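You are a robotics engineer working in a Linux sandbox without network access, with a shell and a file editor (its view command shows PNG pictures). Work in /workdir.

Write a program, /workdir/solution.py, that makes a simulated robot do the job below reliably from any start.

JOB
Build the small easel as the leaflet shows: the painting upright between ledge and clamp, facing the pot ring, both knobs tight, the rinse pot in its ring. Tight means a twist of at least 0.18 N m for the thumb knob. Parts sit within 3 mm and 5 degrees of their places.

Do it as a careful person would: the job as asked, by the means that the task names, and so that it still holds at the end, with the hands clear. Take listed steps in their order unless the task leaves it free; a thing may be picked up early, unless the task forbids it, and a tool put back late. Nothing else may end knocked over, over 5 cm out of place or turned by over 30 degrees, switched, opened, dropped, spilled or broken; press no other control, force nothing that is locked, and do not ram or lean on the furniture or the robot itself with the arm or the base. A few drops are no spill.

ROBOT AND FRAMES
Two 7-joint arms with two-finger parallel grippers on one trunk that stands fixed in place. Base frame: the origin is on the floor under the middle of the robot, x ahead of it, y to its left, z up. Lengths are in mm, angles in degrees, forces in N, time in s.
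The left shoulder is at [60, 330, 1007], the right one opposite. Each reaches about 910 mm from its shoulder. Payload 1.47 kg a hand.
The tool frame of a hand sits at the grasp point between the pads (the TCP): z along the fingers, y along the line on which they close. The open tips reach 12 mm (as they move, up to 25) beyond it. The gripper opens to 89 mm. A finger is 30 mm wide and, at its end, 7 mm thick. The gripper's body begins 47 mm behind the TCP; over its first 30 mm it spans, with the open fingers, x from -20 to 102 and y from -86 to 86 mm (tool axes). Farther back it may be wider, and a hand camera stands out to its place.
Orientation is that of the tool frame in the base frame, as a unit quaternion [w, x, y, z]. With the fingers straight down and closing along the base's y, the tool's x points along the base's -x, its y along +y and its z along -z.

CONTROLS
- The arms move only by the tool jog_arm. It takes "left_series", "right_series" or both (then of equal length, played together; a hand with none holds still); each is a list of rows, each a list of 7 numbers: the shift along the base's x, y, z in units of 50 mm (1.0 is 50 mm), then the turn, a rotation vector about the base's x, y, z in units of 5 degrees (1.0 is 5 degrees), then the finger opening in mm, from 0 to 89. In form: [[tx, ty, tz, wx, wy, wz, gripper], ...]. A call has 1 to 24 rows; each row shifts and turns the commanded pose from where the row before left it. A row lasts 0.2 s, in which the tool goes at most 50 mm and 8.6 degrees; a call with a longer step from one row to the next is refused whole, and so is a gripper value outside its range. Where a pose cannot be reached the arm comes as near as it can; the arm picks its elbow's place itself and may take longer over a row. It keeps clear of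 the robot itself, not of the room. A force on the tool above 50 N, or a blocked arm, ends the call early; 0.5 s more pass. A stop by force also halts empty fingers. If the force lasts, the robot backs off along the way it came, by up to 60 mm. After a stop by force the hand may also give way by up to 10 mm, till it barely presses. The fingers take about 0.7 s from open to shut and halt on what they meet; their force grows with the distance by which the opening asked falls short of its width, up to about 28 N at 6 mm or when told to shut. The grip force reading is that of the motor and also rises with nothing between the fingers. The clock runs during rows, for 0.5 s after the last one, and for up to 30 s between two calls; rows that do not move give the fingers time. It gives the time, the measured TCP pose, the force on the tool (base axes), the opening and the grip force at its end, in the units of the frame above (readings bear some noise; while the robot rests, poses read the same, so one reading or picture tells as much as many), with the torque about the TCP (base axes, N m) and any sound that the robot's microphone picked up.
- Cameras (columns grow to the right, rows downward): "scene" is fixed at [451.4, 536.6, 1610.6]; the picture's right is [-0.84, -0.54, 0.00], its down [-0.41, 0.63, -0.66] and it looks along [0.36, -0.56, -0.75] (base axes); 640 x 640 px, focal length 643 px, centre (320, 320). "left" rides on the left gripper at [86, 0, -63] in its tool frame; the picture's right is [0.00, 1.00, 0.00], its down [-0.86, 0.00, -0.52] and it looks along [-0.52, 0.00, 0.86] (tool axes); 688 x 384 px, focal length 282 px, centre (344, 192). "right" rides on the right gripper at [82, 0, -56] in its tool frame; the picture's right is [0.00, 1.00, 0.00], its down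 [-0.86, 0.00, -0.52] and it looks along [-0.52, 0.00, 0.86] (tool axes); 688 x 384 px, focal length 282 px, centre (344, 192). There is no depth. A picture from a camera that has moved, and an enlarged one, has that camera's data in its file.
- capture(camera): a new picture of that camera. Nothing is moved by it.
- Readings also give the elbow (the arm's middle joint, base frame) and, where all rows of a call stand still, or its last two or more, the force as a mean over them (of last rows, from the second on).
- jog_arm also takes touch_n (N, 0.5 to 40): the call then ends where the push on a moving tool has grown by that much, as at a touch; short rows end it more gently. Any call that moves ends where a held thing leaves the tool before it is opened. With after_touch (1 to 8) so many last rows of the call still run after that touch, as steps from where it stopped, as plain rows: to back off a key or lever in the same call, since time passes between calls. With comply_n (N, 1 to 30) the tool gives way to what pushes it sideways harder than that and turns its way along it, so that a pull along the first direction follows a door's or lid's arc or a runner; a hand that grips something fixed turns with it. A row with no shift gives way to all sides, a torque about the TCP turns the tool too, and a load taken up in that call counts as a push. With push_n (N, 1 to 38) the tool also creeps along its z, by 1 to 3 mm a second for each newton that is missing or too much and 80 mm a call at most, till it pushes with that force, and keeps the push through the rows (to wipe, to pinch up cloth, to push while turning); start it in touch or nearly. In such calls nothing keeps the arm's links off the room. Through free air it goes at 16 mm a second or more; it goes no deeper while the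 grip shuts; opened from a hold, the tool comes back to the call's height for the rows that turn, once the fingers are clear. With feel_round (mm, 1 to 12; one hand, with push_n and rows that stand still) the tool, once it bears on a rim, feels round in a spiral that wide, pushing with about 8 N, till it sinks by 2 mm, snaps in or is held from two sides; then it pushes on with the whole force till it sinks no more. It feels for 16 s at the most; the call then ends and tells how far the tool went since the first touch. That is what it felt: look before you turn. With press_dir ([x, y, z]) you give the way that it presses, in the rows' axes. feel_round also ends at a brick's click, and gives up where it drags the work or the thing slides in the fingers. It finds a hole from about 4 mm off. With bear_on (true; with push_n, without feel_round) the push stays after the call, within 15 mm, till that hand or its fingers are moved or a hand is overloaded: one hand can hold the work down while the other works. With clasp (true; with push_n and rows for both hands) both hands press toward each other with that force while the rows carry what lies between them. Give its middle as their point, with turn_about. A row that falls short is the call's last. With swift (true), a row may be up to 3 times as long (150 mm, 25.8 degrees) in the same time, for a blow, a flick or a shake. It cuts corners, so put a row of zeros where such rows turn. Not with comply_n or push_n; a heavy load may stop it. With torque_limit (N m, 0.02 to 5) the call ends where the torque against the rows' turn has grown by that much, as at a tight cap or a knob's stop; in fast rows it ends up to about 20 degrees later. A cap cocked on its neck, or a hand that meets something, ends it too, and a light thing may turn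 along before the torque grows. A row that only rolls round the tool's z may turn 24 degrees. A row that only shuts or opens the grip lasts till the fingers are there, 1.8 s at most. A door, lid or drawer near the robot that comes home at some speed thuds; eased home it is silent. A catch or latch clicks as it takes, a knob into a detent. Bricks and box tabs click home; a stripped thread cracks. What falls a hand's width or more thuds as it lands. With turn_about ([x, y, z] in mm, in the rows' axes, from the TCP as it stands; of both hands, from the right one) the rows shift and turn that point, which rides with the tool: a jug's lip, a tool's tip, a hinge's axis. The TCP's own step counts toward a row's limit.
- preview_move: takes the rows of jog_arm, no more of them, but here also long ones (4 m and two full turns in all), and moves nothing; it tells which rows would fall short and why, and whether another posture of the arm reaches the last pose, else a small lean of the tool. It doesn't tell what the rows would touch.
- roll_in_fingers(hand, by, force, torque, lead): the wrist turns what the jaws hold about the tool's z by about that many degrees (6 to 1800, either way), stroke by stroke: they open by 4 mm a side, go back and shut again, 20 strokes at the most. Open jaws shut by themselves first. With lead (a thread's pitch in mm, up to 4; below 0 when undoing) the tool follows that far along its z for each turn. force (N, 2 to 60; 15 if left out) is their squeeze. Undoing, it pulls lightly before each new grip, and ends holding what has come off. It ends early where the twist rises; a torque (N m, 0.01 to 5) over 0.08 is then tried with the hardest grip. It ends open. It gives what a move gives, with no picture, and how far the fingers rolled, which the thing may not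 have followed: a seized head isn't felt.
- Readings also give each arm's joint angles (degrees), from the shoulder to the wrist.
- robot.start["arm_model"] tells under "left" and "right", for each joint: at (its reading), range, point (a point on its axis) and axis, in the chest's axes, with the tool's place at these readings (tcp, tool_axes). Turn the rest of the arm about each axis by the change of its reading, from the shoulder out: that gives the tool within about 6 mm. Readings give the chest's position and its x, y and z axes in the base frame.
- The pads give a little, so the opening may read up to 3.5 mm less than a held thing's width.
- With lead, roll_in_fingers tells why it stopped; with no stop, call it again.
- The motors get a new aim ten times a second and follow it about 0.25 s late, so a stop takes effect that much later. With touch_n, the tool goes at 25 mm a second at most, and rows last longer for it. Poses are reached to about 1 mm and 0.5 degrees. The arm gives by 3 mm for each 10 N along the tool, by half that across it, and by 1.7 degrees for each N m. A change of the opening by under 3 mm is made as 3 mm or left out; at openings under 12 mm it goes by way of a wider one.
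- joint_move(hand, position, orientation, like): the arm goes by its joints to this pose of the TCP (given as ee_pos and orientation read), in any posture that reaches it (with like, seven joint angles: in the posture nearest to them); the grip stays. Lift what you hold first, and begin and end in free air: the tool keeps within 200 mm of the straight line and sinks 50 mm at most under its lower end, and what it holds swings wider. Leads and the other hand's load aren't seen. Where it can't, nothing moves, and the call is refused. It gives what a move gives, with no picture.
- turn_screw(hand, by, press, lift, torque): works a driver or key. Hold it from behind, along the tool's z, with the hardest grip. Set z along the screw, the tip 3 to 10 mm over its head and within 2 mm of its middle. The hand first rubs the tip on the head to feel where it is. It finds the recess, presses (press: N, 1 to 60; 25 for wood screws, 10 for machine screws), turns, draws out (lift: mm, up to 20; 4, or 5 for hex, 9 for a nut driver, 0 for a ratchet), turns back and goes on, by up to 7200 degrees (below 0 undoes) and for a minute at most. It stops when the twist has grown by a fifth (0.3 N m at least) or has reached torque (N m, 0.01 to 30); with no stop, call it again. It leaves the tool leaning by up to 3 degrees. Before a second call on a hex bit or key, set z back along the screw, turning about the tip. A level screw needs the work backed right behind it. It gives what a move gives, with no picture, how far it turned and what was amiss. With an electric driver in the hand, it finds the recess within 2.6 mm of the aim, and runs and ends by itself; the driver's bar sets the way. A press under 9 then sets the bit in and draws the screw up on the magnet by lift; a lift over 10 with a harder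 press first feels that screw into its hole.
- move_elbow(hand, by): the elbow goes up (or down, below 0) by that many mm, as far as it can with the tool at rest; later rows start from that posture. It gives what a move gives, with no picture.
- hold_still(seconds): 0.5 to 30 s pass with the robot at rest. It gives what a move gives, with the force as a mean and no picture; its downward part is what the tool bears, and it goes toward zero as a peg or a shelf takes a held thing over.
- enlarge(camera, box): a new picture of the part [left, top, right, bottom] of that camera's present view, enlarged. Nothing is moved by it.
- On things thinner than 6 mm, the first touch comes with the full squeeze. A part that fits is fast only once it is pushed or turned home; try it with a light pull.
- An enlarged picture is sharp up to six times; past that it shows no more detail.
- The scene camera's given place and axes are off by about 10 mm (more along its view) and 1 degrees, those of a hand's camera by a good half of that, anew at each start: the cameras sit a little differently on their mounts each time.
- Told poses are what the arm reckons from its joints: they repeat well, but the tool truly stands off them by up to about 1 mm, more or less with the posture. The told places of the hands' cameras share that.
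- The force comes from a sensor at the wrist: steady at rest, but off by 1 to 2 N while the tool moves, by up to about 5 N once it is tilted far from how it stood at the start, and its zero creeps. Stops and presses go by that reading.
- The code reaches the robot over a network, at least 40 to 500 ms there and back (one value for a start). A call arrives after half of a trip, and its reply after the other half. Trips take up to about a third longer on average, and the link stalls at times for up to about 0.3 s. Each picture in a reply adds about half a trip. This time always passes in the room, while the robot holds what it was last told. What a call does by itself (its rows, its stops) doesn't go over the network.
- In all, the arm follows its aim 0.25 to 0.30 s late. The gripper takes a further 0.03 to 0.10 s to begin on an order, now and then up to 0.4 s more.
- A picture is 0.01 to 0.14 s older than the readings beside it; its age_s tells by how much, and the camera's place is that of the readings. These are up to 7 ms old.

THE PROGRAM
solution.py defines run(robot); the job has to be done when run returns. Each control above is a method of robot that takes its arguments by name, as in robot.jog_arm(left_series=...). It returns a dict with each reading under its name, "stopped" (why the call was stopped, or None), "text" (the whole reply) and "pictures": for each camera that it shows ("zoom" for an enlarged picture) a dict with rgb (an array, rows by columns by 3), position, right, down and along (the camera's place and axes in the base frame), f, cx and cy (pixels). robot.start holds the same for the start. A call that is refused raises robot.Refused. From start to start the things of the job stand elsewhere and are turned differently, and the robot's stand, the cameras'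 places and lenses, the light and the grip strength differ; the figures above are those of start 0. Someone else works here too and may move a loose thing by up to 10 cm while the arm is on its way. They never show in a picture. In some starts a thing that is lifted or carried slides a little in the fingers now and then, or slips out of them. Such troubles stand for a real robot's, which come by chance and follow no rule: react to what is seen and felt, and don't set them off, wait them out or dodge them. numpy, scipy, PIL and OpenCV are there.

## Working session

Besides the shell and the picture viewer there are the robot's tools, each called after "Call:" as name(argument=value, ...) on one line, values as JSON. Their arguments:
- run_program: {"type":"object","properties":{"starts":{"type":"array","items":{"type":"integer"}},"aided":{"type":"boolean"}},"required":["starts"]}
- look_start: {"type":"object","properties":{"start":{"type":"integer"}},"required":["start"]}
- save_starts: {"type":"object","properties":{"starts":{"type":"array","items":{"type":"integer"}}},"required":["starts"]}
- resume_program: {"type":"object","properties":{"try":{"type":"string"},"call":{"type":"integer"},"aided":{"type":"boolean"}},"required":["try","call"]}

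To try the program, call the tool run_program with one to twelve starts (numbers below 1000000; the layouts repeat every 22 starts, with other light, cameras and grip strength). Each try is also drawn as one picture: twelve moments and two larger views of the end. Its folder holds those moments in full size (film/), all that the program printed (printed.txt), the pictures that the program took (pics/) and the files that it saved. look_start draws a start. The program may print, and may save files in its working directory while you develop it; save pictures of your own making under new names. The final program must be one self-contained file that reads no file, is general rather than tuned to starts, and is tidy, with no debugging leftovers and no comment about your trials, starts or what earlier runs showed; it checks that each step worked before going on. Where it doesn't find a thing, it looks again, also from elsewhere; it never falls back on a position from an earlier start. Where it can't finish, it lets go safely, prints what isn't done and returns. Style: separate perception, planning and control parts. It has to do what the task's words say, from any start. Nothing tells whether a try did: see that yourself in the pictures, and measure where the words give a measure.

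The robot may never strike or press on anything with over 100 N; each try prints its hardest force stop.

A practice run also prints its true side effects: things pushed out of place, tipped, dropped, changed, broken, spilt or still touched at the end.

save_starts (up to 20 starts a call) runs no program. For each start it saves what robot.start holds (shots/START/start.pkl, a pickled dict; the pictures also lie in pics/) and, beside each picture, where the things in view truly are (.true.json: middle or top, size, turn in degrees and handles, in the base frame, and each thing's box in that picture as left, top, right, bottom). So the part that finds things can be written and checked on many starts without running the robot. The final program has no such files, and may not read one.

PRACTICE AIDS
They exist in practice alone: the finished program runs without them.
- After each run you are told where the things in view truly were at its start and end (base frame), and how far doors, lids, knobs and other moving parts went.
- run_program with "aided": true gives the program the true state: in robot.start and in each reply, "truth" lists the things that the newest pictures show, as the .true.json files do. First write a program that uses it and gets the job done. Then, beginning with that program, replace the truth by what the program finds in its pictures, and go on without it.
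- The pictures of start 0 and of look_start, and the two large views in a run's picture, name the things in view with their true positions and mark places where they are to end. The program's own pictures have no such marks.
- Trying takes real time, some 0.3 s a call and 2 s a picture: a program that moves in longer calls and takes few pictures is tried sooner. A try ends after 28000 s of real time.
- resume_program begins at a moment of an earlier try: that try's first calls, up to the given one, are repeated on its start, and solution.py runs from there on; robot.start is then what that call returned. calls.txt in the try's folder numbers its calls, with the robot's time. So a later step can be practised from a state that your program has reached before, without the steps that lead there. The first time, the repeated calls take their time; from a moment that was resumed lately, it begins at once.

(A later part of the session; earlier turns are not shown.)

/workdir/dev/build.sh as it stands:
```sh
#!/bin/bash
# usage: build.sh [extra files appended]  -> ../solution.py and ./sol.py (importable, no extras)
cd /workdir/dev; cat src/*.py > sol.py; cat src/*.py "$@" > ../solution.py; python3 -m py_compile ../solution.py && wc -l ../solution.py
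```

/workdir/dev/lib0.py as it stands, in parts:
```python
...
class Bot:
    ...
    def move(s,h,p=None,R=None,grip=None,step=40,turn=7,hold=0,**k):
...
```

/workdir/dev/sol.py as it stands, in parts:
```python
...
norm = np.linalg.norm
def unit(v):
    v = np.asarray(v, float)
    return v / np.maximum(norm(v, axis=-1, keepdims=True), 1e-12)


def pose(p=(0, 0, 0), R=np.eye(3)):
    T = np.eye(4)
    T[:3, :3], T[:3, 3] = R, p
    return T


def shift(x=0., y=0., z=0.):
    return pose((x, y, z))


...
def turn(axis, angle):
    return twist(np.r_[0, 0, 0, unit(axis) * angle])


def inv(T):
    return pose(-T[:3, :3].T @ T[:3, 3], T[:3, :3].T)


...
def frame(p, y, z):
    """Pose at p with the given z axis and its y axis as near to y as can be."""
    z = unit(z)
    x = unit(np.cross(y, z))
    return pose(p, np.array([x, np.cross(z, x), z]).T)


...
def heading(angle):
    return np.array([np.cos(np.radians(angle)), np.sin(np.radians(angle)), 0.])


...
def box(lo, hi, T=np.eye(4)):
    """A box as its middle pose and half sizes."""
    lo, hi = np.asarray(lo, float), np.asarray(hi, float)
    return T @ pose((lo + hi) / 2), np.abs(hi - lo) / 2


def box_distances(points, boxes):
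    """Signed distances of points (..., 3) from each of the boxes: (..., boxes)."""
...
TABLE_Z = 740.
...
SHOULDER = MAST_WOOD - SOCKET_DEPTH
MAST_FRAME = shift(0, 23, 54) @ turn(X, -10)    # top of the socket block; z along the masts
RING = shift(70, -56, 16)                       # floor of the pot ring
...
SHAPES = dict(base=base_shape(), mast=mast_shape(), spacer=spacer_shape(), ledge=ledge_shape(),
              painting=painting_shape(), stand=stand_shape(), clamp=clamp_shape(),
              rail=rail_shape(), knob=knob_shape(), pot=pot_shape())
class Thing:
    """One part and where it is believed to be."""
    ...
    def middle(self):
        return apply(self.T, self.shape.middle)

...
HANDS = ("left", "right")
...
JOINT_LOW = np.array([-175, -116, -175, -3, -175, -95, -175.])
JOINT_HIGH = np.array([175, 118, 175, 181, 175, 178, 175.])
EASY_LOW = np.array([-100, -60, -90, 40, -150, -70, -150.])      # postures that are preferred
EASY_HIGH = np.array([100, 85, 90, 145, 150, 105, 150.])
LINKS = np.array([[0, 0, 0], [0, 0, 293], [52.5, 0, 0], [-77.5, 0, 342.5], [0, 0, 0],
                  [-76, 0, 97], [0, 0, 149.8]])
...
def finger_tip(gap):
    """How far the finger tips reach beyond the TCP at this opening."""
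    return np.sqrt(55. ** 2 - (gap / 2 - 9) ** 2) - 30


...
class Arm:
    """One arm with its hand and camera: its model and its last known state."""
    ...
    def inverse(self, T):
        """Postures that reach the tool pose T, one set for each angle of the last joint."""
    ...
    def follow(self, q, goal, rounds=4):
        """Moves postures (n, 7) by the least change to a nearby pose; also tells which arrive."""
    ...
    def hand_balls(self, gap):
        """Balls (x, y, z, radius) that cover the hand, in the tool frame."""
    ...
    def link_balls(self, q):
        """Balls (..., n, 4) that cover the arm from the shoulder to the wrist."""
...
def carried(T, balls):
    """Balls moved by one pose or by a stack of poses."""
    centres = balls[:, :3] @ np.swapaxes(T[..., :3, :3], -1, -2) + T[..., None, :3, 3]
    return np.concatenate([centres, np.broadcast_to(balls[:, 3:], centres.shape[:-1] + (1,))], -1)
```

View /workdir/pics/leaf.png

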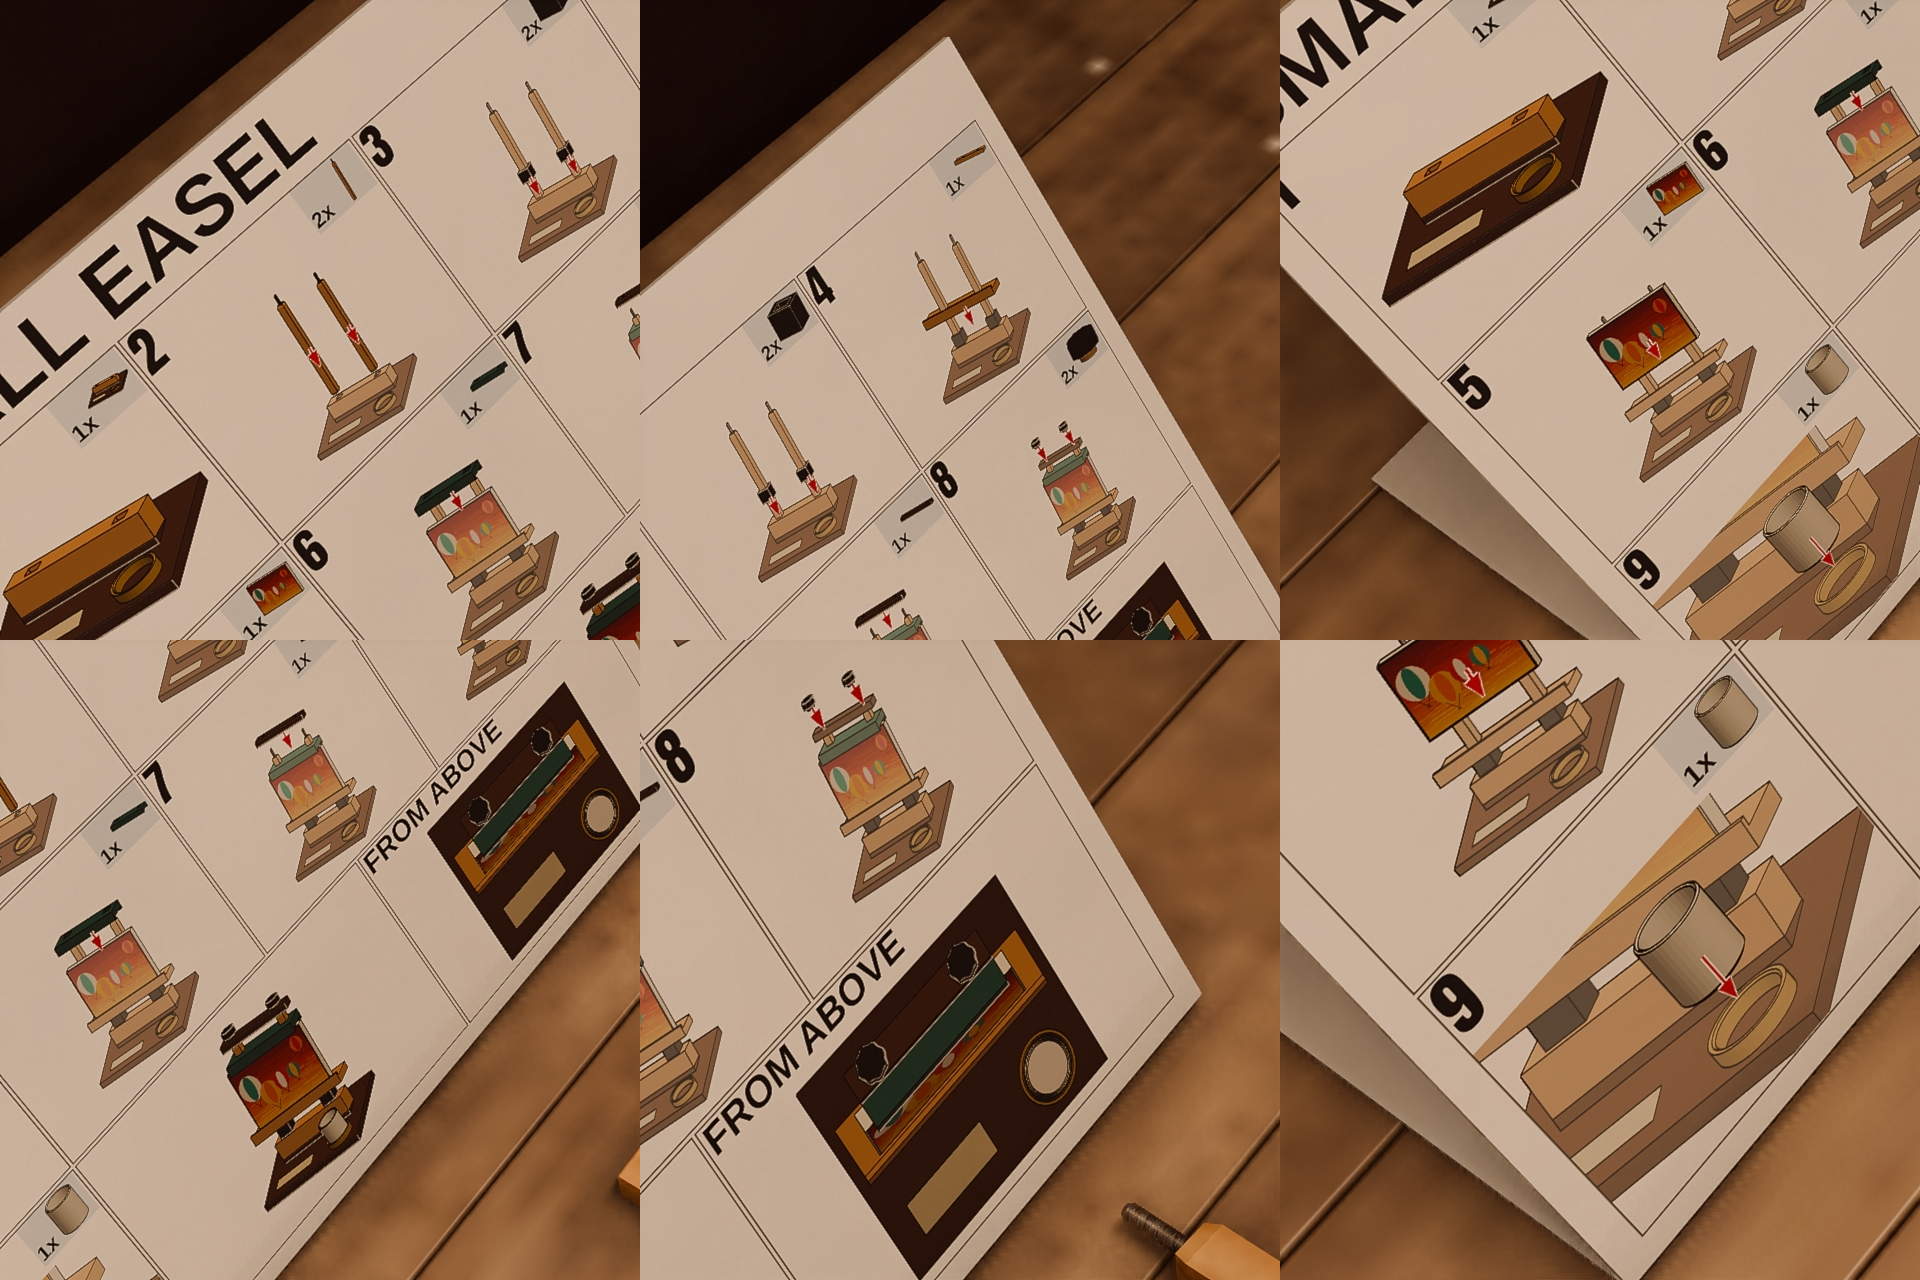

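```bash
cd /workdir; cat runs/007_start16/printed.txt | head -50; cat runs/007_start16/calls.txt | head -40; python3 - <<'E'
import pickle
s=pickle.load(open('shots/3/start.pkl','rb'))
for k,v in s.items():
    if k=='pictures':
        for c,p in v.items(): print(c,{a:(b.shape if a=='rgb' else b) for a,b in p.items()})
    else: print(k,str(v)[:600])
E
```

```text
J right to [ 450 -330 1050] err [0.3 0.  0.1] 0.29 dq [ 0.31  0.19 -0.27 -0.14 -0.13  0.17  0.  ] q [  3. -25.  -2. 131.  -1.  65.   1.] fk [-0.23 -0.11 -0.61] None 3.6 4.7
right to [ 450.3 -330.  1050.1] err [-0.2 -0.1 -0.5] 0.0 F [0.0, 0.0, 0.0] gap 0.0 q [3.0, -25.4, -2.5, 130.4, -1.3, 65.0, 1.0]
J right to [ 832.7  -316.23  840.63] err [-0.1  -0.17  0.47] 0.14 dq [ 0.28 -0.12 -0.28  0.24  1.32 -0.06 -1.3 ] q [  0.  49.  -3.  83. -51.   5. -33.] fk [-0.21  0.21 -0.19] None 7.7 4.7
right to [ 862.33 -320.92  782.63] err [ 0.47  0.42 -0.13] 0.18 F [0.3, 0.1, -0.2] gap 0.0 q [-0.6, 62.3, -2.2, 69.7, -47.2, 5.0, -36.3]
right to [ 862.33 -320.92  764.63] err [0.37 0.22 4.27] 0.83 F [-0.3, 0.4, 4.0] gap 0.0 q [1.4, 64.2, -5.8, 68.9, -47.6, 2.7, -32.8]
right to [ 842.95 -317.57  768.9 ] err [ 1.15 -0.73  0.1 ] 0.18 F [2.0, -0.6, 3.8] gap 0.0 q [3.9, 60.7, -9.7, 75.3, -49.0, -0.3, -29.1]
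{'name': 'balloon painting', 'centre': [890.0, -323.0, 813.0], 'size': [180.0, 130.0, 17.0], 'yaw': -95.0, 'tilt': 90, 'foot_top_z': [748.0, 878.0]}
right to [ 824.35 -315.17  769.  ] err [ 0.65 -0.23  0.1 ] 0.43 F [2.5, -0.4, 3.6] gap 0.0 q [8.4, 58.1, -16.2, 81.4, -50.3, -5.0, -24.2]
{'name': 'balloon painting', 'centre': [873.0, -317.0, 813.0], 'size': [180.0, 130.0, 17.0], 'yaw': -90.0, 'tilt': 90, 'foot_top_z': [748.0, 878.0]}
right to [ 805.25 -312.27  769.1 ] err [-2.45 -0.33 -5.7 ] 0.93 F [0.6, -0.1, -0.7] gap 0.0 q [12.6, 55.9, -20.9, 87.2, -50.6, -7.5, -21.0]
{'name': 'balloon painting', 'centre': [862.0, -320.0, 813.0], 'size': [180.0, 130.0, 17.0], 'yaw': -98.0, 'tilt': 90, 'foot_top_z': [748.0, 878.0]}
right to [ 773.17 -307.91  863.4 ] err [-0.37  1.41  0.3 ] 0.29 F [0.1, 0.0, -0.4] gap 0.0 q [10.4, 37.4, -15.1, 100.2, -52.9, -1.7, -25.4]
right to [ 772.8 -306.5  863.7] err [ 0.1  0.  -0.1] 0.0 F [0.4, 0.0, -0.5] gap 80.0 q [10.4, 37.4, -15.1, 100.2, -52.9, -1.6, -25.4]
J right to [ 601.11 -151.85  860.  ] err [-0.21 -0.05  0.6 ] 0.14 dq [-0.67 -0.13  0.75  0.12 -0.18 -0.13  0.  ] q [ 19.  20.  -1. 113.  -3.  38.  14.] fk [0.02 0.8  0.07] None 20.6 2.5
right to [ 601.11 -151.85  784.  ] err [ 0.29 -0.15 -0.5 ] 0.18 F [0.0, 0.0, 0.1] gap 75.2 q [18.9, 28.2, -0.3, 114.8, -4.2, 27.3, 15.1]
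right to [ 601.4 -152.   783.5] err [-0.6  1.3  0.1] 0.41 F [0.0, 2.8, -0.3] gap 56.4 q [18.6, 28.1, 0.0, 114.9, -4.0, 27.1, 14.5]
27.6
right to [ 470.8 -150.7  783.6] err [ 1.7 -1.9  0.3] 0.82 F [2.8, -0.6, 0.3] gap 56.0 q [25.0, 11.3, -1.5, 141.4, -8.3, 18.2, 25.0]
26.5 [0.05, -0.08, -0.4]
right to [ 472.5 -152.6  783.9] err [-0.6  0.9 -0.4] 0.0 F [0.0, 0.0, -0.2] gap 80.0 q [25.1, 11.3, -1.5, 141.5, -8.3, 18.2, 25.1]
right to [ 471.9 -151.7  863.5] err [-0.6 -0.5 -0.7] 0.5 F [-0.1, -0.3, 0.1] gap 80.0 q [24.5, -0.8, -0.3, 139.7, -5.8, 31.5, 21.4]
{'name': 'easel base', 'centre': [539.0, -92.0, 769.0], 'size': [240.0, 185.0, 58.0], 'yaw': -99.0, 'tilt': 0, 'foot_top_z': [740.0, 798.0]}
J right to [572.01 -97.23 853.09] err [0.49 0.33 1.01] 0.11 dq [ 1.42  0.   -1.78 -0.26  1.05  0.22 -0.7 ] q [ 22.  31.   1.  93.   5.  65. 119.] fk [0.35 0.12 0.45] None 33.9 3.5
right to [561.37 -95.54 792.03] err [-1.17 -0.66 -1.13] 0.11 F [0.2, 0.1, 0.3] gap 70.0 q [23.7, 34.2, -0.7, 98.2, 7.0, 56.3, 117.7]
right to [560.2 -96.2 790.9] err [ 0.8 -0.3  0.2] 0.07 F [0.4, 0.3, 0.3] gap 40.0 q [23.8, 34.4, -0.8, 97.9, 6.9, 56.4, 117.8]
28.1
right to [561.  -96.5 826.1] err [-0.4  0.3  0.4] 0.09 F [0.1, 0.0, -6.2] gap 40.0 q [24.0, 30.9, -1.0, 97.2, 6.7, 60.4, 118.3]
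[-0.1, 0.0, -6.2] [-0.02, -0.1, 0.01] {'name': 'easel base', 'centre': [538.0, -92.0, 804.0], 'size': [240.0, 185.0, 58.0], 'yaw': -99.0, 'tilt': 0, 'foot_top_z': [774.0, 834.0]}
right to [530.6 -76.1 826.2] err [ 0.  -0.2  0.6] 0.34 F [0.2, -0.2, -5.8] gap 40.0 q [19.2, 26.1, 13.7, 106.2, -17.8, 54.8, 42.2]
{'name': 'easel base', 'centre': [530.0, -100.0, 804.0], 'size': [240.0, 185.0, 58.0], 'yaw': 1.0, 'tilt': 0, 'foot_top_z': [774.0, 834.0]}
STOP stopped in row 10 (right hand): the force on the tool changed by as much as was asked; the commanded pose now lies on the row's line, as far along as the tool got
right to [530.6 -76.3 786.8] err [-0.3 -0.1  3. ] 0.38 F [-0.7, 0.1, -4.6] gap 40.0 q [20.0, 29.8, 12.6, 107.3, -19.7, 50.1, 44.2]
right to [530.3 -76.4 789.8] err [0. 0. 0.] 0.11 F [0.1, -0.1, -0.3] gap 69.6 q [20.0, 29.8, 12.6, 107.3, -19.7, 50.1, 44.1]
right to [530.3 -76.4 869.8] err [ 0.3 -0.2  1. ] 0.16 F [0.3, 0.0, 0.1] gap 69.6 q [19.2, 22.1, 14.1, 104.3, -16.1, 60.1, 40.7]
{'name': 'easel base', 'centre': [530.0, -99.0, 768.0], 'size': [240.0, 185.0, 58.0], 'yaw': 1.0, 'tilt': 1, 'foot_top_z': [737.0, 798.0]}
1 3.6 s joint_move
2 5.4 s jog_arm
3 7.7 s joint_move
4 9.3 s jog_arm
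5 10.9 s jog_arm
6 10.9 s enlarge
7 12.4 s jog_arm
8 12.5 s capture
9 13.9 s jog_arm
10 14.0 s capture
11 15.5 s jog_arm
12 15.6 s capture
13 17.0 s jog_arm
14 18.8 s jog_arm
15 20.6 s joint_move
16 22.4 s jog_arm
17 24.2 s jog_arm
18 28.2 s jog_arm
19 30.0 s jog_arm
20 31.1 s jog_arm
21 31.1 s capture
22 33.9 s joint_move
23 35.7 s jog_arm
24 37.5 s jog_arm
25 39.1 s jog_arm
26 40.7 s hold_still
27 40.8 s capture
28 44.5 s jog_arm
29 44.6 s capture
30 47.6 s jog_arm
31 49.4 s jog_arm
32 50.6 s jog_arm
33 50.6 s capture
stopped None
text time: 0.0
left_ee_pos: [386.5, 63.5, 1087.1]
left_orientation: [0.0, 0.0, 1.0, 0.0]
left_wrist_force: [0.0, 0.0, 0.0]
left_ft_torque: [0.0, 0.0, 0.0]
left_finger_gap: 88.8
left_finger_force: 0.1
left_joint angles: [33.2, -11.1, 5.4, 109.0, 1.0, 82.0, -141.7]
left_elbow: [52.8, 329.0, 1304.9]
right_ee_pos: [369.7, -278.0, 1093.3]
right_orientation: [0.001, -0.002, 1.0, 0.0]
right_wrist_force: [0.0, 0.0, 0.0]
right_ft_torque: [0.0, 0.0, 0.0]
right_finger_gap: 88.8
right_finger_force: 0.0
right_joint angles: [72.7, -47.1, -38.9, 123.2, -27.6, 95.9, -139.4]
right_elbow: [36.0, -518.0, 1235.8]
ches
time 0.0
left_ee_pos [386.5, 63.5, 1087.1]
left_orientation [0.0, 0.0, 1.0, 0.0]
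left_wrist_force [0.0, 0.0, 0.0]
left_ft_torque [0.0, 0.0, 0.0]
left_finger_gap 88.8
left_finger_force 0.1
left_joint angles [33.2, -11.1, 5.4, 109.0, 1.0, 82.0, -141.7]
left_elbow [52.8, 329.0, 1304.9]
right_ee_pos [369.7, -278.0, 1093.3]
right_orientation [0.001, -0.002, 1.0, 0.0]
right_wrist_force [0.0, 0.0, 0.0]
right_ft_torque [0.0, 0.0, 0.0]
right_finger_gap 88.8
right_finger_force 0.0
right_joint angles [72.7, -47.1, -38.9, 123.2, -27.6, 95.9, -139.4]
right_elbow [36.0, -518.0, 1235.8]
chest position [0.1, 0.0, 1007.1]
chest axes [[1.0, -0.0002, 0.0], [0.0002, 1.0, 0.0], [0.0, 0.0, 1.0]]
scene {'position': array([ 364.8, -863.6, 1388.5]), 'right': array([ 0.8895, -0.457 ,  0.    ]), 'down': array([-0.2678, -0.5213, -0.8103]), 'along': array([ 0.3703,  0.7207, -0.5861]), 'f': 707.8, 'cx': 320.0, 'cy': 320.0, 'age_s': 0.087, 'rgb': (640, 640, 3)}
right {'position': array([ 283.2, -277.9, 1156.6]), 'right': array([-4.1e-03,  1.0e+00, -8.0e-04]), 'down': array([0.8541, 0.004 , 0.5201]), 'along': array([ 0.5201,  0.0014, -0.8541]), 'f': 281.6, 'cx': 344.0, 'cy': 192.0, 'age_s': 0.066, 'rgb': (384, 688, 3)}
left {'position': array([ 299.9,   62.5, 1150.2]), 'right': array([-3.0e-04,  1.0e+00, -1.6e-03]), 'down': array([0.855 , 0.0011, 0.5186]), 'along': array([ 0.5186, -0.0012, -0.855 ]), 'f': 281.6, 'cx': 344.0, 'cy': 192.0, 'age_s': 0.093, 'rgb': (384, 688, 3)}
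arm_model {'left': {'at': [33.2, -11.1, 5.35, 109.03, 1.04, 81.99, -141.69], 'range': [[-175.0, 175.0], [-116.0, 118.0], [-175.0, 175.0], [-3.0, 181.0], [-175.0, 175.0], [-95.0, 178.0], [-175.0, 175.0]], 'point': [[60.0, 330.0, 0.0], [60.0, 330.0, 0.0], [12.8, 360.9, 287.5], [53.0, 328.7, 297.6], [326.8, 110.7, 326.8], [326.8, 110.7, 326.8], [386.4, 63.5, 229.8]], 'axis': [[0.0, 0.0, -1.0], [0.5476, 0.8367, 0.0], [0.1611, -0.1054, -0.9813], [0.6218, 0.783, 0.0179], [-0.777, 0.6139, 0.1389], [0.6199, 0.7847, 0.0], [-0.0004, 0.0003, 1.0]], 'slides': [False, False, False, False, False, False, False], 'tcp'
```

```bash
cd /workdir/dev; cat > src/40_planning.py <<'E'
# ======================================================================================
# Planning: grasps, postures and free ways
# ======================================================================================
Grasp = namedtuple("Grasp", "T width cost")             # T: the tool in the part's frame
Route = namedtuple("Route", "poses postures out cost")  # in to a seat, then out by the shift `out`
Move = namedtuple("Move", "arm grasp seat pick place cost")
OPEN_TO_PICK, OPEN_TO_LEAVE = 22., 14.      # the fingers open this much beyond a part's width
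LIFT = 55.


class Seat:
    """A pose that a part has or is to get, and the way into it as shifts from that pose."""

    def __init__(self, T, way=None, straight=False):
        self.T, self.on_table = T, way is None
        self.way = [Z * LIFT] if way is None else way
        self.straight = straight    # the tool has to point along the part's axis

    def turned(self, S):
        return Seat(self.T @ S, None if self.on_table else self.way, self.straight)

    def shifts(self, spacing=45.):
        return spread(self.way + [np.zeros(3)], spacing)


def spread(points, spacing):
    """Points along a broken line, its corners included."""
    return np.array([points[0]] + [a + (b - a) * t for a, b in zip(points, points[1:]) for t in
                                   np.linspace(0, 1, int(norm(b - a) / spacing) + 2)[1:]])


def moved(T, v):
    """Poses (..., 4, 4) shifted by vectors (..., 3) in base axes."""
    T = T + np.zeros(np.shape(v)[:-1] + (4, 4))
    T[..., :3, 3] += v
    return T


def clearance(balls, boxes):
    """The least gap between balls (..., n, 4) and the boxes."""
    centres = balls[..., :3].reshape(-1, 3)
    lo, hi = centres.min(0), centres.max(0)
    near = [(T, half) for T, half in boxes
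            if norm(np.clip(T[:3, 3], lo, hi) - T[:3, 3]) < norm(half) + 150] or boxes[:1]
    return (box_distances(balls[..., :3], near).min(-1) - balls[..., 3]).min(-1)


def gap_between(balls, others):
    """The least gap between balls (..., n, 4) and other balls (m, 4)."""
    a, b = balls[..., :3], others[:, :3]
    square = (a * a).sum(-1)[..., None] - 2 * a @ b.T + (b * b).sum(-1)
    return (np.sqrt(np.maximum(square, 0)) - balls[..., 3:] - others[:, 3]).min((-1, -2))


def padded(balls):
    """Balls with a margin that grows with their size: the fingers are known best."""
    return balls + np.clip(balls[..., 3:] * .3, 1.5, 12) * [0, 0, 0, 1]


def strain(q):
    """How awkward postures are."""
    beyond = np.maximum(0, np.maximum(EASY_LOW - q, q - EASY_HIGH))
    return ((beyond / 13) ** 2).sum(-1) + (q[..., 2] / 90) ** 2 + (q[..., 4] / 200) ** 2


def stretch_cost(arm, T):
    """A quick guess at the strain of tool poses, from the wrist's distance alone."""
    axis = T[..., :3, 2]
    v = arm.shoulder - T[..., :3, 3] + (LINKS[5, 2] + LINKS[6, 2]) * axis
    far = np.hypot((v * axis).sum(-1), norm(np.cross(v, axis), axis=-1) + LINKS[5, 0])
    cost = (np.maximum(far - 600, 0) / 25) ** 2 + (np.maximum(330 - far, 0) / 40) ** 2
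    return np.where(far < 646, cost, np.inf)


def grasps_of(shape, arm, grips=None):
    """The ways to hold a part, rated by how much of the pads bears and how far from its middle."""
    grasps = []
    for axis, width, points in grips or shape.grips:
        tip = finger_tip(width)
        around = frame((0, 0, 0), Z if abs(axis[2]) < .9 else X, axis)
        aims = [around[:3, :3] @ heading(angle) for angle in np.arange(0, 360, 7.5)]
        T = np.array([frame((0, 0, 0), side * axis, aim) for aim in aims for side in (-1, 1)])
        T = np.concatenate([moved(T, point - (tip - depth) * T[:, :3, 2])
                            for point in points for depth in (-4, 0, 4, 8, 13)])
        pads = np.array([(x, 0, tip - z, 0) for x in np.arange(-14, 15, 2)
                         for z in np.arange(1, 32, 2)], float)
        spots = carried(T, pads)[..., :3]
        bears = box_distances(spots, shape.boxes).min(-1) < 0
        count = np.maximum(bears.sum(1), 1)
        lever = norm((spots * bears[..., None]).sum(1) / count[:, None] - shape.middle, axis=1)
        aside = (pads[:, 0] * bears).sum(1) / count
        cost = (1 + (lever / 70) ** 2) * 100 / count + (aside / 8) ** 2
        body = arm.hand_balls(width)
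        free = clearance(carried(T, padded(body[body[:, 2] < tip - 45])), shape.boxes) > 0
        grasps += [Grasp(T[k], width, cost[k]) for k in np.flatnonzero(free & (count >= 28))]
    return grasps


class Planner:
    """Works out where the arms can go in the world as it is believed to be."""

    def __init__(self, world):
        self.world = world
        self.known_grasps = {}
        self.chance = np.random.default_rng(0)

    def grasps(self, thing):
        if thing.kind not in self.known_grasps:
            self.known_grasps[thing.kind] = grasps_of(thing.shape, self.world.arms["left"])
        return self.known_grasps[thing.kind]

    def ways_out(self, seat, T):
        """Shifts by which open hands at the poses T might leave a seat."""
        up = np.broadcast_to(unit(seat.way[-1]), T[..., :3, 2].shape)
        if seat.on_table:
            return [up * LIFT]
        back = -T[..., :3, 2]
        aside = back - up * (back * up).sum(-1, keepdims=True)
        return [back * 60, unit(unit(aside) + .5 * up) * 65]

    def rate_hands(self, arm, thing, seat, grasps):
        """For each grasp, a guess at the cost of the hand at a seat, and its best way out."""
        others = self.world.boxes(without=[thing])
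        everything = others + thing.boxes(seat.T)
        T = seat.T @ np.array([grasp.T for grasp in grasps])
        widths = np.array([grasp.width for grasp in grasps])
        shifts = seat.shifts(25.)
        cost = stretch_cost(arm, moved(T[:, None], shifts[[0, -1]])).max(1)
        cost[T[:, 2, 2] > .3] = np.inf
        if seat.straight:
            cost[T[:, :3, 2] @ seat.T[:3, 2] > -.999] = np.inf
        outs = np.zeros((len(T), 3))
        for width in set(widths):
            shut = padded(arm.hand_balls(width))
            opened = padded(arm.hand_balls(width + (OPEN_TO_PICK if seat.on_table else OPEN_TO_LEAVE)))
            left = np.flatnonzero(np.isfinite(cost) & (widths == width))
            room = np.full(len(T), 99.)
            for balls, v, boxes in [(shut, shifts[-1], others), (opened, shifts[-1], everything)] + [
                    (shut, v, others) for v in shifts[:-1]]:
                if len(left):
                    room[left] = np.minimum(room[left], clearance(carried(moved(T[left], v), balls), boxes))
                    cost[left[room[left] < 0]] = np.inf
                    left = left[room[left] >= 0]
            best = np.full(len(left), -np.inf)
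            for out in self.ways_out(seat, T[left]) if len(left) else []:
                gaps = [clearance(carried(moved(T[left], out * t), opened), everything)
                        for t in (.2, .45, .7, 1)]
                usable = (np.min(gaps, 0) >= 0) & np.isfinite(stretch_cost(arm, moved(T[left], out)))
                better = usable & (gaps[-1] > best)
                best[better], outs[left[better]] = gaps[-1][better], out[better]
            cost[left] += np.where(best > 4, .5 / (1 + room[left]), np.inf)
        return cost, outs

    def chain(self, arm, poses, near=None, start=None):
        """The best postures along tool poses, and their cost; None where there are none."""
        def worth(q):
            return strain(q) + (0 if near is None else (np.abs(q - near).max(-1) / 160) ** 2)
        q = arm.inverse(poses[0]) if start is None else np.array([start])
        q = q[np.argsort(worth(q))[:60:5]]
        if not len(q):
            return None
        chains, fine = [], np.ones(len(q), bool)
        for T in poses:
            q, arrived = arm.follow(q, T)
            fine &= arrived & ((q > JOINT_LOW + 4) & (q < JOINT_HIGH - 4)).all(1) & (q[:, 3] > 27)
            if not fine.any():
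                return None
            chains.append(q)
        chains = np.stack(chains, 1)[fine]
        room = clearance(padded(arm.link_balls(chains))[..., 3:, :], self.world.boxes()).min(1)
        cost = worth(chains[:, 0]) / 2 + strain(chains).max(1) / 2 + 8 / (4 + np.maximum(room, 0))
        cost[(room < 0) | (chains[:, 0, 3] > 150) | (chains[:, 0, 5] > 120)] = np.inf
        return (chains[cost.argmin()], cost.min()) if np.isfinite(cost.min()) else None

    def route(self, arm, seat, G, out, near=None, start=None):
        """The postures for going into a seat, with the tool at G in the part's frame, and out."""
        poses = moved(seat.T @ G, np.vstack([seat.shifts(), out / 2, out]))
        found = self.chain(arm, poses, near, start)
        return found and Route(poses, found[0], out, found[1])

    def options(self, thing, seat, arms=None):
        """Every (cost, arm, grasp number, seat, way out) that suits the hand at a seat."""
        grasps, found = self.grasps(thing), []
        for arm in arms or self.world.arms.values():
            cost, outs = self.rate_hands(arm, thing, seat, grasps)
            found += [(cost[k] + grasps[k].cost, arm, k, outs[k]) for k in np.flatnonzero(np.isfinite(cost))]
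        return sorted(found, key=lambda option: option[0])

    def direct_move(self, thing, seat, origin=None, arms=None, enough=8):
        """The best way to bring a part into a seat with one grasp, or None."""
        grasps, origin = self.grasps(thing), Seat(thing.T if origin is None else origin)
        pairs = []
        for arm in arms or self.world.arms.values():
            picks = self.options(thing, origin, [arm])[:400]
            for S in thing.shape.same if picks else []:
                goal = seat.turned(S)
                if goal.T[:3, 2] @ seat.T[:3, 2] < 0 and thing.kind not in ("spacer", "rail"):
                    continue
                cost, outs = self.rate_hands(arm, thing, goal, [grasps[p[2]] for p in picks])
                pairs += [(picks[k][0] + cost[k], arm, grasps[picks[k][2]], goal, picks[k][3], outs[k])
                          for k in np.flatnonzero(np.isfinite(cost))]
        moves, tried = [], []
        for guess, arm, grasp, goal, up, out in sorted(pairs, key=lambda pair: pair[0]):
            ends = np.r_[(origin.T @ grasp.T)[:3, :3].ravel(), (goal.T @ grasp.T)[:3, :3].ravel(),
                         grasp.T[:3, 3] / 150, arm.sense]
            if tried and norm(np.array(tried) - ends, axis=1).min() < .2:
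                continue
            tried.append(ends)
            pick = self.route(arm, origin, grasp.T, up)
            place = pick and self.route(arm, goal, grasp.T, out, near=pick.postures[-1])
            if place:
                moves.append(Move(arm, grasp, goal, pick, place, guess + pick.cost + place.cost))
            if len(moves) >= enough or len(tried) >= 60:
                break
        return min(moves, key=lambda move: move.cost, default=None)
E
cat > src/25_world.py <<'E'
class World:
    """What the program believes about the arms, the table and the things on it."""

    def __init__(self, arms):
        self.arms = arms
        self.things = []
        self.table_edge = 480.

    def all(self, kind):
        return [thing for thing in self.things if thing.kind == kind]

    def one(self, kind):
        return self.all(kind)[0]

    def boxes(self, without=()):
        """Boxes round all that a hand has to keep off."""
        held = [arm.held for arm in self.arms.values()]
        table = box((self.table_edge - 15, -1000, TABLE_Z - 300), (1500, 1000, TABLE_Z))
        trunk = box((-250, -420, 0), (150, 420, 980))
        return [table, trunk] + [b for thing in self.things
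                                 if thing not in without and thing not in held
                                 for b in thing.boxes()]


E
cat > off.py <<'E'
# offline helpers: worlds from saved truth
import pickle, json, numpy as np, time
from sol import *
import sol
np.set_printoptions(precision=1, suppress=True, linewidth=170)
KIND={'easel base':'base','easel mast':'mast','spacer block':'spacer','canvas ledge':'ledge','balloon painting':'painting','canvas clamp':'clamp','head rail':'rail','rinse pot':'pot','thumb knob':'knob'}
def thing_from_truth(t):
    k=KIND[t['name']]; sh=SHAPES[k]; c=np.array(t['centre'],float)
    R=turn(Z,t['yaw'])
    if k=='mast': T=shift(c[0],c[1],TABLE_Z)@turn(Z,t['yaw']+90)@sh.rests[0]
    else: T=shift(c[0],c[1],TABLE_Z+(8 if k=='painting' else 0))@R@sh.rests[0]
    return Thing(k,T)
def truth(n):
    out=[]
    for cam in('scene','left','right'):
        for t in json.load(open(f'/workdir/shots/{n}/pics/000_{cam}.true.json'))['things']:
            if t['name'] in KIND and not any(o['name']==t['name'] and o['centre']==t['centre'] for o in out): out.append(t)
    return out
def qpose(r,h):
    q=r[h+'_orientation']; return pose(r[h+'_ee_pos'],Rotation.from_quat([*q[1:],q[0]]).as_matrix())
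def campose(p):
    u,_,vt=np.linalg.svd(np.array([p['right'],p['down'],p['along']]).T); return pose(p['position'],u@vt)
def world_of(n):
    s=pickle.load(open(f'/workdir/shots/{n}/start.pkl','rb')); arms={}
    for h in HANDS:
        T=qpose(s,h); a=Arm(h,s['arm_model'][h],s['chest position'],inv(T)@campose(s['pictures'][h])); a.q=np.array(s[h+'_joint angles']); a.T=T; arms[h]=a
    w=World(arms); w.things=[thing_from_truth(t) for t in truth(n)]
    for p in w.all('painting'): w.things.append(Thing('stand',p.T@shift(z=-8)))
    return w
E
cat > p1.py <<'E'
from off import *
import sys
def seats(B):
    M=B@MAST_FRAME; a=M[:3,2]; top=SHOULDER+22+6
    def on(x,z,y=0,**k): return Seat(M@shift(x,y,z),[a*(top-z+20),a*(top-z)],**k)
    return [('mast',Seat(M@shift(55,0,-33),[a*70,a*41])),('mast',Seat(M@shift(-55,0,-33),[a*70,a*41])),
      ('spacer',on(55,0)),('spacer',on(-55,0)),('ledge',on(0,26)),('painting',Seat(M@shift(0,-18,40),[a*35-M[:3,1]*25,a*15])),
      ('clamp',on(0,164)),('rail',on(0,206)),('knob',on(55,220,straight=True)),('knob',on(-55,220,straight=True)),('pot',Seat(B@RING,[Z*45,Z*20]))]
x,y,yaw=map(float,sys.argv[1:4]); cache={}
for n in map(int,sys.argv[4:]):
    w=world_of(n); P=Planner(w); P.known_grasps=cache
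    B=shift(x,y,TABLE_Z)@turn(Z,yaw); w.one('base').T=B; line=[]; t0=time.time()
    for kind,seat in seats(B):
        c=[t for t in w.all(kind) if not t.mounted]
        if not c: line.append(kind+':absent'); continue
        ms=[(P.direct_move(t,seat),t) for t in c]
        m,t=min(ms,key=lambda m:m[0].cost if m[0] else 1e9)
        if m: line.append(f'{kind}:{m.arm.name[0]}{m.cost:.1f}')
        else:
            o=P.options(t,seat); r=[(o_[1].name[0],P.route(o_[1],seat,P.grasps(t)[o_[2]].T,o_[3])) for o_ in o[:12]]; r=[(a,b.cost) for a,b in r if b]
            line.append(f'{kind}:--'+('(%s%.1f)'%min(r,key=lambda v:v[1]) if r else 'XX'))
        t.T=seat.T; t.mounted=True
    print(n,' '.join(line),round(time.time()-t0))
E
./build.sh; python3 p1.py 605 -70 10 0 1 2
```

```text
724 ../solution.py
0 mast:r1.9 mast:l3.5 spacer:l1.8 spacer:l2.0 ledge:r6.2 painting:--(r0.1) clamp:r1.4 rail:r2.3 knob:--XX knob:l1.4 pot:l5.6 5
1 mast:r2.0 mast:r6.7 spacer:l1.7 spacer:r1.8 ledge:l6.4 painting:--(r0.1) clamp:r1.4 rail:r2.3 knob:--XX knob:--(l0.0) pot:r5.2 3
2 mast:r2.1 mast:r3.4 spacer:l1.7 spacer:r1.8 ledge:r6.3 painting:--(r0.1) clamp:r1.4 rail:r2.3 knob:--XX knob:l1.4 pot:l5.4 4
```

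```bash
cd /workdir/dev; export OMP_NUM_THREADS=1 OPENBLAS_NUM_THREADS=1; (python3 p1.py 600 -70 25 $(seq 0 19) > /tmp/a.txt &  python3 p1.py 590 -60 45 $(seq 0 19) > /tmp/b.txt; wait); cat /tmp/a.txt; echo; cat /tmp/b.txt
```

```text
0 mast:r2.2 mast:l3.7 spacer:l1.8 spacer:l2.6 ledge:l6.0 painting:--(l0.1) clamp:r1.3 rail:r1.8 knob:l1.5 knob:l1.4 pot:--(r0.1) 5
1 mast:l2.3 mast:r2.0 spacer:l1.8 spacer:l1.9 ledge:l6.0 painting:--(l0.1) clamp:r1.3 rail:r1.8 knob:l1.6 knob:--(l0.0) pot:r4.9 4
2 mast:l2.4 mast:r2.1 spacer:l1.8 spacer:r1.8 ledge:l6.0 painting:--(l0.1) clamp:r1.3 rail:r1.8 knob:l1.5 knob:l1.4 pot:--(r0.1) 5
3 mast:r2.8 mast:r6.6 spacer:l1.8 spacer:r1.8 ledge:l6.0 painting:--(l0.1) clamp:r1.3 rail:r1.8 knob:l1.5 knob:l1.4 pot:--(r0.1) 4
4 mast:r2.3 mast:--(r0.1) spacer:l1.8 spacer:r1.8 ledge:l6.0 painting:--(l0.1) clamp:r1.3 rail:r1.8 knob:l1.5 knob:l3.4 pot:r4.1 5
5 mast:r2.2 mast:l3.7 spacer:l1.8 spacer:r1.9 ledge:l6.0 painting:--(l0.1) clamp:r1.3 rail:r1.8 knob:l1.5 knob:l1.4 pot:--(r0.1) 4
6 mast:r2.2 mast:l5.9 spacer:l1.8 spacer:l1.9 ledge:l6.0 painting:r6.5 clamp:r1.3 rail:r1.8 knob:l1.6 knob:l4.9 pot:--(r0.1) 4
7 mast:r2.2 mast:r3.1 spacer:l1.8 spacer:l1.9 ledge:l6.0 painting:--(l0.1) clamp:r1.3 rail:r1.8 knob:l1.6 knob:l1.4 pot:--(r0.1) 4
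8 mast:l2.4 mast:r1.9 spacer:l1.8 spacer:l1.9 ledge:l6.0 painting:r9.4 clamp:r1.3 rail:r1.8 knob:l1.5 knob:l1.4 pot:--(r0.1) 4
9 mast:r2.2 mast:l3.9 spacer:l1.8 spacer:r1.8 ledge:l6.0 painting:--(l0.1) clamp:r1.3 rail:r1.8 knob:l1.5 knob:l1.5 pot:r6.2 4
10 mast:r2.2 mast:r4.0 spacer:l1.8 spacer:r1.8 ledge:l6.0 painting:r6.5 clamp:r1.3 rail:r1.8 knob:l1.5 knob:l1.4 pot:--(r0.1) 4
11 mast:r2.2 mast:l5.7 spacer:l1.8 spacer:r1.9 ledge:l6.0 painting:--(l0.1) clamp:r1.3 rail:r1.9 knob:l1.5 knob:l1.4 pot:--(r0.1) 4
12 mast:r2.2 mast:l3.4 spacer:l1.8 spacer:r1.9 ledge:l6.0 painting:r6.5 clamp:r1.3 rail:r1.8 knob:l1.5 knob:l1.5 pot:--(r0.1) 5
13 mast:r2.2 mast:l6.4 spacer:l2.5 spacer:r1.9 ledge:l6.0 painting:r6.6 clamp:r1.3 rail:r1.8 knob:l1.5 knob:--(l0.0) pot:--(r0.1) 4
14 mast:r2.2 mast:l6.5 spacer:l1.8 spacer:r1.9 ledge:l6.0 painting:--(l0.1) clamp:r1.3 rail:r1.8 knob:l1.5 knob:l1.4 pot:--(r0.1) 5
15 mast:r2.6 mast:r3.3 spacer:l1.8 spacer:r1.7 ledge:l6.0 painting:r6.5 clamp:r1.3 rail:r1.8 knob:l1.5 knob:l1.4 pot:r5.0 5
16 mast:l2.3 mast:r2.0 spacer:l1.8 spacer:r1.9 ledge:l6.0 painting:--(l0.1) clamp:r1.3 rail:r1.8 knob:l1.5 knob:l1.5 pot:--(r0.1) 5
17 mast:r2.2 mast:l5.0 spacer:l1.8 spacer:r1.8 ledge:l6.0 painting:--(l0.1) clamp:r1.3 rail:r2.4 knob:l1.5 knob:l1.4 pot:--(r0.1) 5
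18 mast:r2.2 mast:l3.1 spacer:l1.8 spacer:r1.8 ledge:l6.0 painting:--(l0.1) clamp:r1.3 rail:r1.8 knob:l1.5 knob:l1.4 pot:--(r0.1) 5
19 mast:r2.2 mast:l4.4 spacer:l1.8 spacer:r1.9 ledge:l6.0 painting:r10.1 clamp:r1.3 rail:r1.8 knob:l1.5 knob:l1.4 pot:--(r0.1) 4

0 mast:l2.1 mast:r2.2 spacer:r1.8 spacer:l2.7 ledge:l6.0 painting:--(l0.1) clamp:r1.2 rail:r1.7 knob:l1.4 knob:l1.4 pot:--(r0.2) 5
1 mast:l2.2 mast:r2.5 spacer:r1.8 spacer:l2.0 ledge:l6.1 painting:--(l0.1) clamp:r1.2 rail:r1.7 knob:l1.5 knob:--(l0.0) pot:--(r0.2) 4
2 mast:l2.0 mast:r2.7 spacer:r1.7 spacer:l1.8 ledge:l6.0 painting:--(l0.1) clamp:r1.2 rail:r1.7 knob:l1.4 knob:l1.4 pot:--(r0.2) 5
3 mast:r2.5 mast:--(r0.1) spacer:r1.8 spacer:l2.0 ledge:l6.0 painting:--(l0.1) clamp:r1.2 rail:r1.7 knob:l1.4 knob:l1.5 pot:--(r0.2) 5
4 mast:l2.2 mast:r2.3 spacer:r1.8 spacer:l1.9 ledge:l6.0 painting:--(l0.1) clamp:r1.3 rail:r1.7 knob:l1.4 knob:l3.4 pot:r5.7 4
5 mast:l2.1 mast:r2.2 spacer:r1.8 spacer:l2.0 ledge:l6.0 painting:--(l0.1) clamp:r1.2 rail:r1.7 knob:l1.4 knob:l1.4 pot:--(r0.2) 5
6 mast:r2.2 mast:l5.4 spacer:l2.0 spacer:l1.7 ledge:l6.1 painting:r7.6 clamp:r1.2 rail:r1.7 knob:l1.5 knob:l4.9 pot:--(r0.2) 4
7 mast:l2.0 mast:r2.3 spacer:r1.9 spacer:l1.9 ledge:l6.0 painting:--(l0.1) clamp:r1.2 rail:r1.7 knob:l1.4 knob:l1.5 pot:--(r0.2) 5
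8 mast:r2.3 mast:l4.6 spacer:r2.0 spacer:l1.8 ledge:l6.1 painting:r10.9 clamp:r1.3 rail:r1.7 knob:l1.4 knob:l1.4 pot:--(r0.2) 5
9 mast:l2.0 mast:r2.2 spacer:r1.8 spacer:l1.8 ledge:l6.0 painting:--(l0.1) clamp:r1.2 rail:r1.7 knob:l1.4 knob:l1.5 pot:r6.3 4
10 mast:l2.0 mast:r2.3 spacer:r1.8 spacer:l1.8 ledge:l6.1 painting:r7.6 clamp:r1.2 rail:r1.7 knob:l1.4 knob:l1.4 pot:--(r0.2) 5
11 mast:r2.2 mast:l4.8 spacer:r1.8 spacer:r1.9 ledge:l6.1 painting:--(l0.1) clamp:r1.2 rail:r1.9 knob:l1.4 knob:l1.4 pot:--(r0.2) 5
12 mast:l2.1 mast:r2.2 spacer:r1.8 spacer:r1.9 ledge:l6.1 painting:r7.6 clamp:r1.2 rail:r1.7 knob:l1.4 knob:l1.5 pot:--(r0.2) 5
13 mast:l2.1 mast:r2.2 spacer:r2.0 spacer:l1.8 ledge:l6.0 painting:r7.7 clamp:r1.2 rail:r1.7 knob:l1.4 knob:--(l0.0) pot:--(r0.2) 3
14 mast:r2.2 mast:l5.2 spacer:r2.0 spacer:l1.8 ledge:l6.0 painting:--(l0.1) clamp:r1.2 rail:r1.7 knob:l1.4 knob:l1.4 pot:--(r0.2) 5
15 mast:l2.1 mast:r2.3 spacer:r1.8 spacer:l1.8 ledge:l6.0 painting:r7.6 clamp:r1.2 rail:r1.7 knob:l1.4 knob:l1.4 pot:r5.0 5
16 mast:l2.1 mast:r2.3 spacer:r1.8 spacer:l1.8 ledge:l6.0 painting:--(l0.1) clamp:r1.2 rail:r1.7 knob:l1.5 knob:l1.5 pot:--(r0.2) 5
17 mast:r2.1 mast:l4.5 spacer:r1.8 spacer:l2.0 ledge:l6.0 painting:--(l0.1) clamp:r1.2 rail:r2.4 knob:l1.4 knob:l1.4 pot:--(r0.2) 5
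18 mast:r2.2 mast:l3.2 spacer:l2.0 spacer:l1.8 ledge:l6.0 painting:--(l0.1) clamp:r1.2 rail:r1.7 knob:l1.4 knob:l1.4 pot:--(r0.2) 5
19 mast:l2.1 mast:r2.2 spacer:r1.8 spacer:l1.9 ledge:l6.0 painting:r11.2 clamp:r1.2 rail:r1.7 knob:l1.4 knob:l1.4 pot:--(r0.2) 4
```

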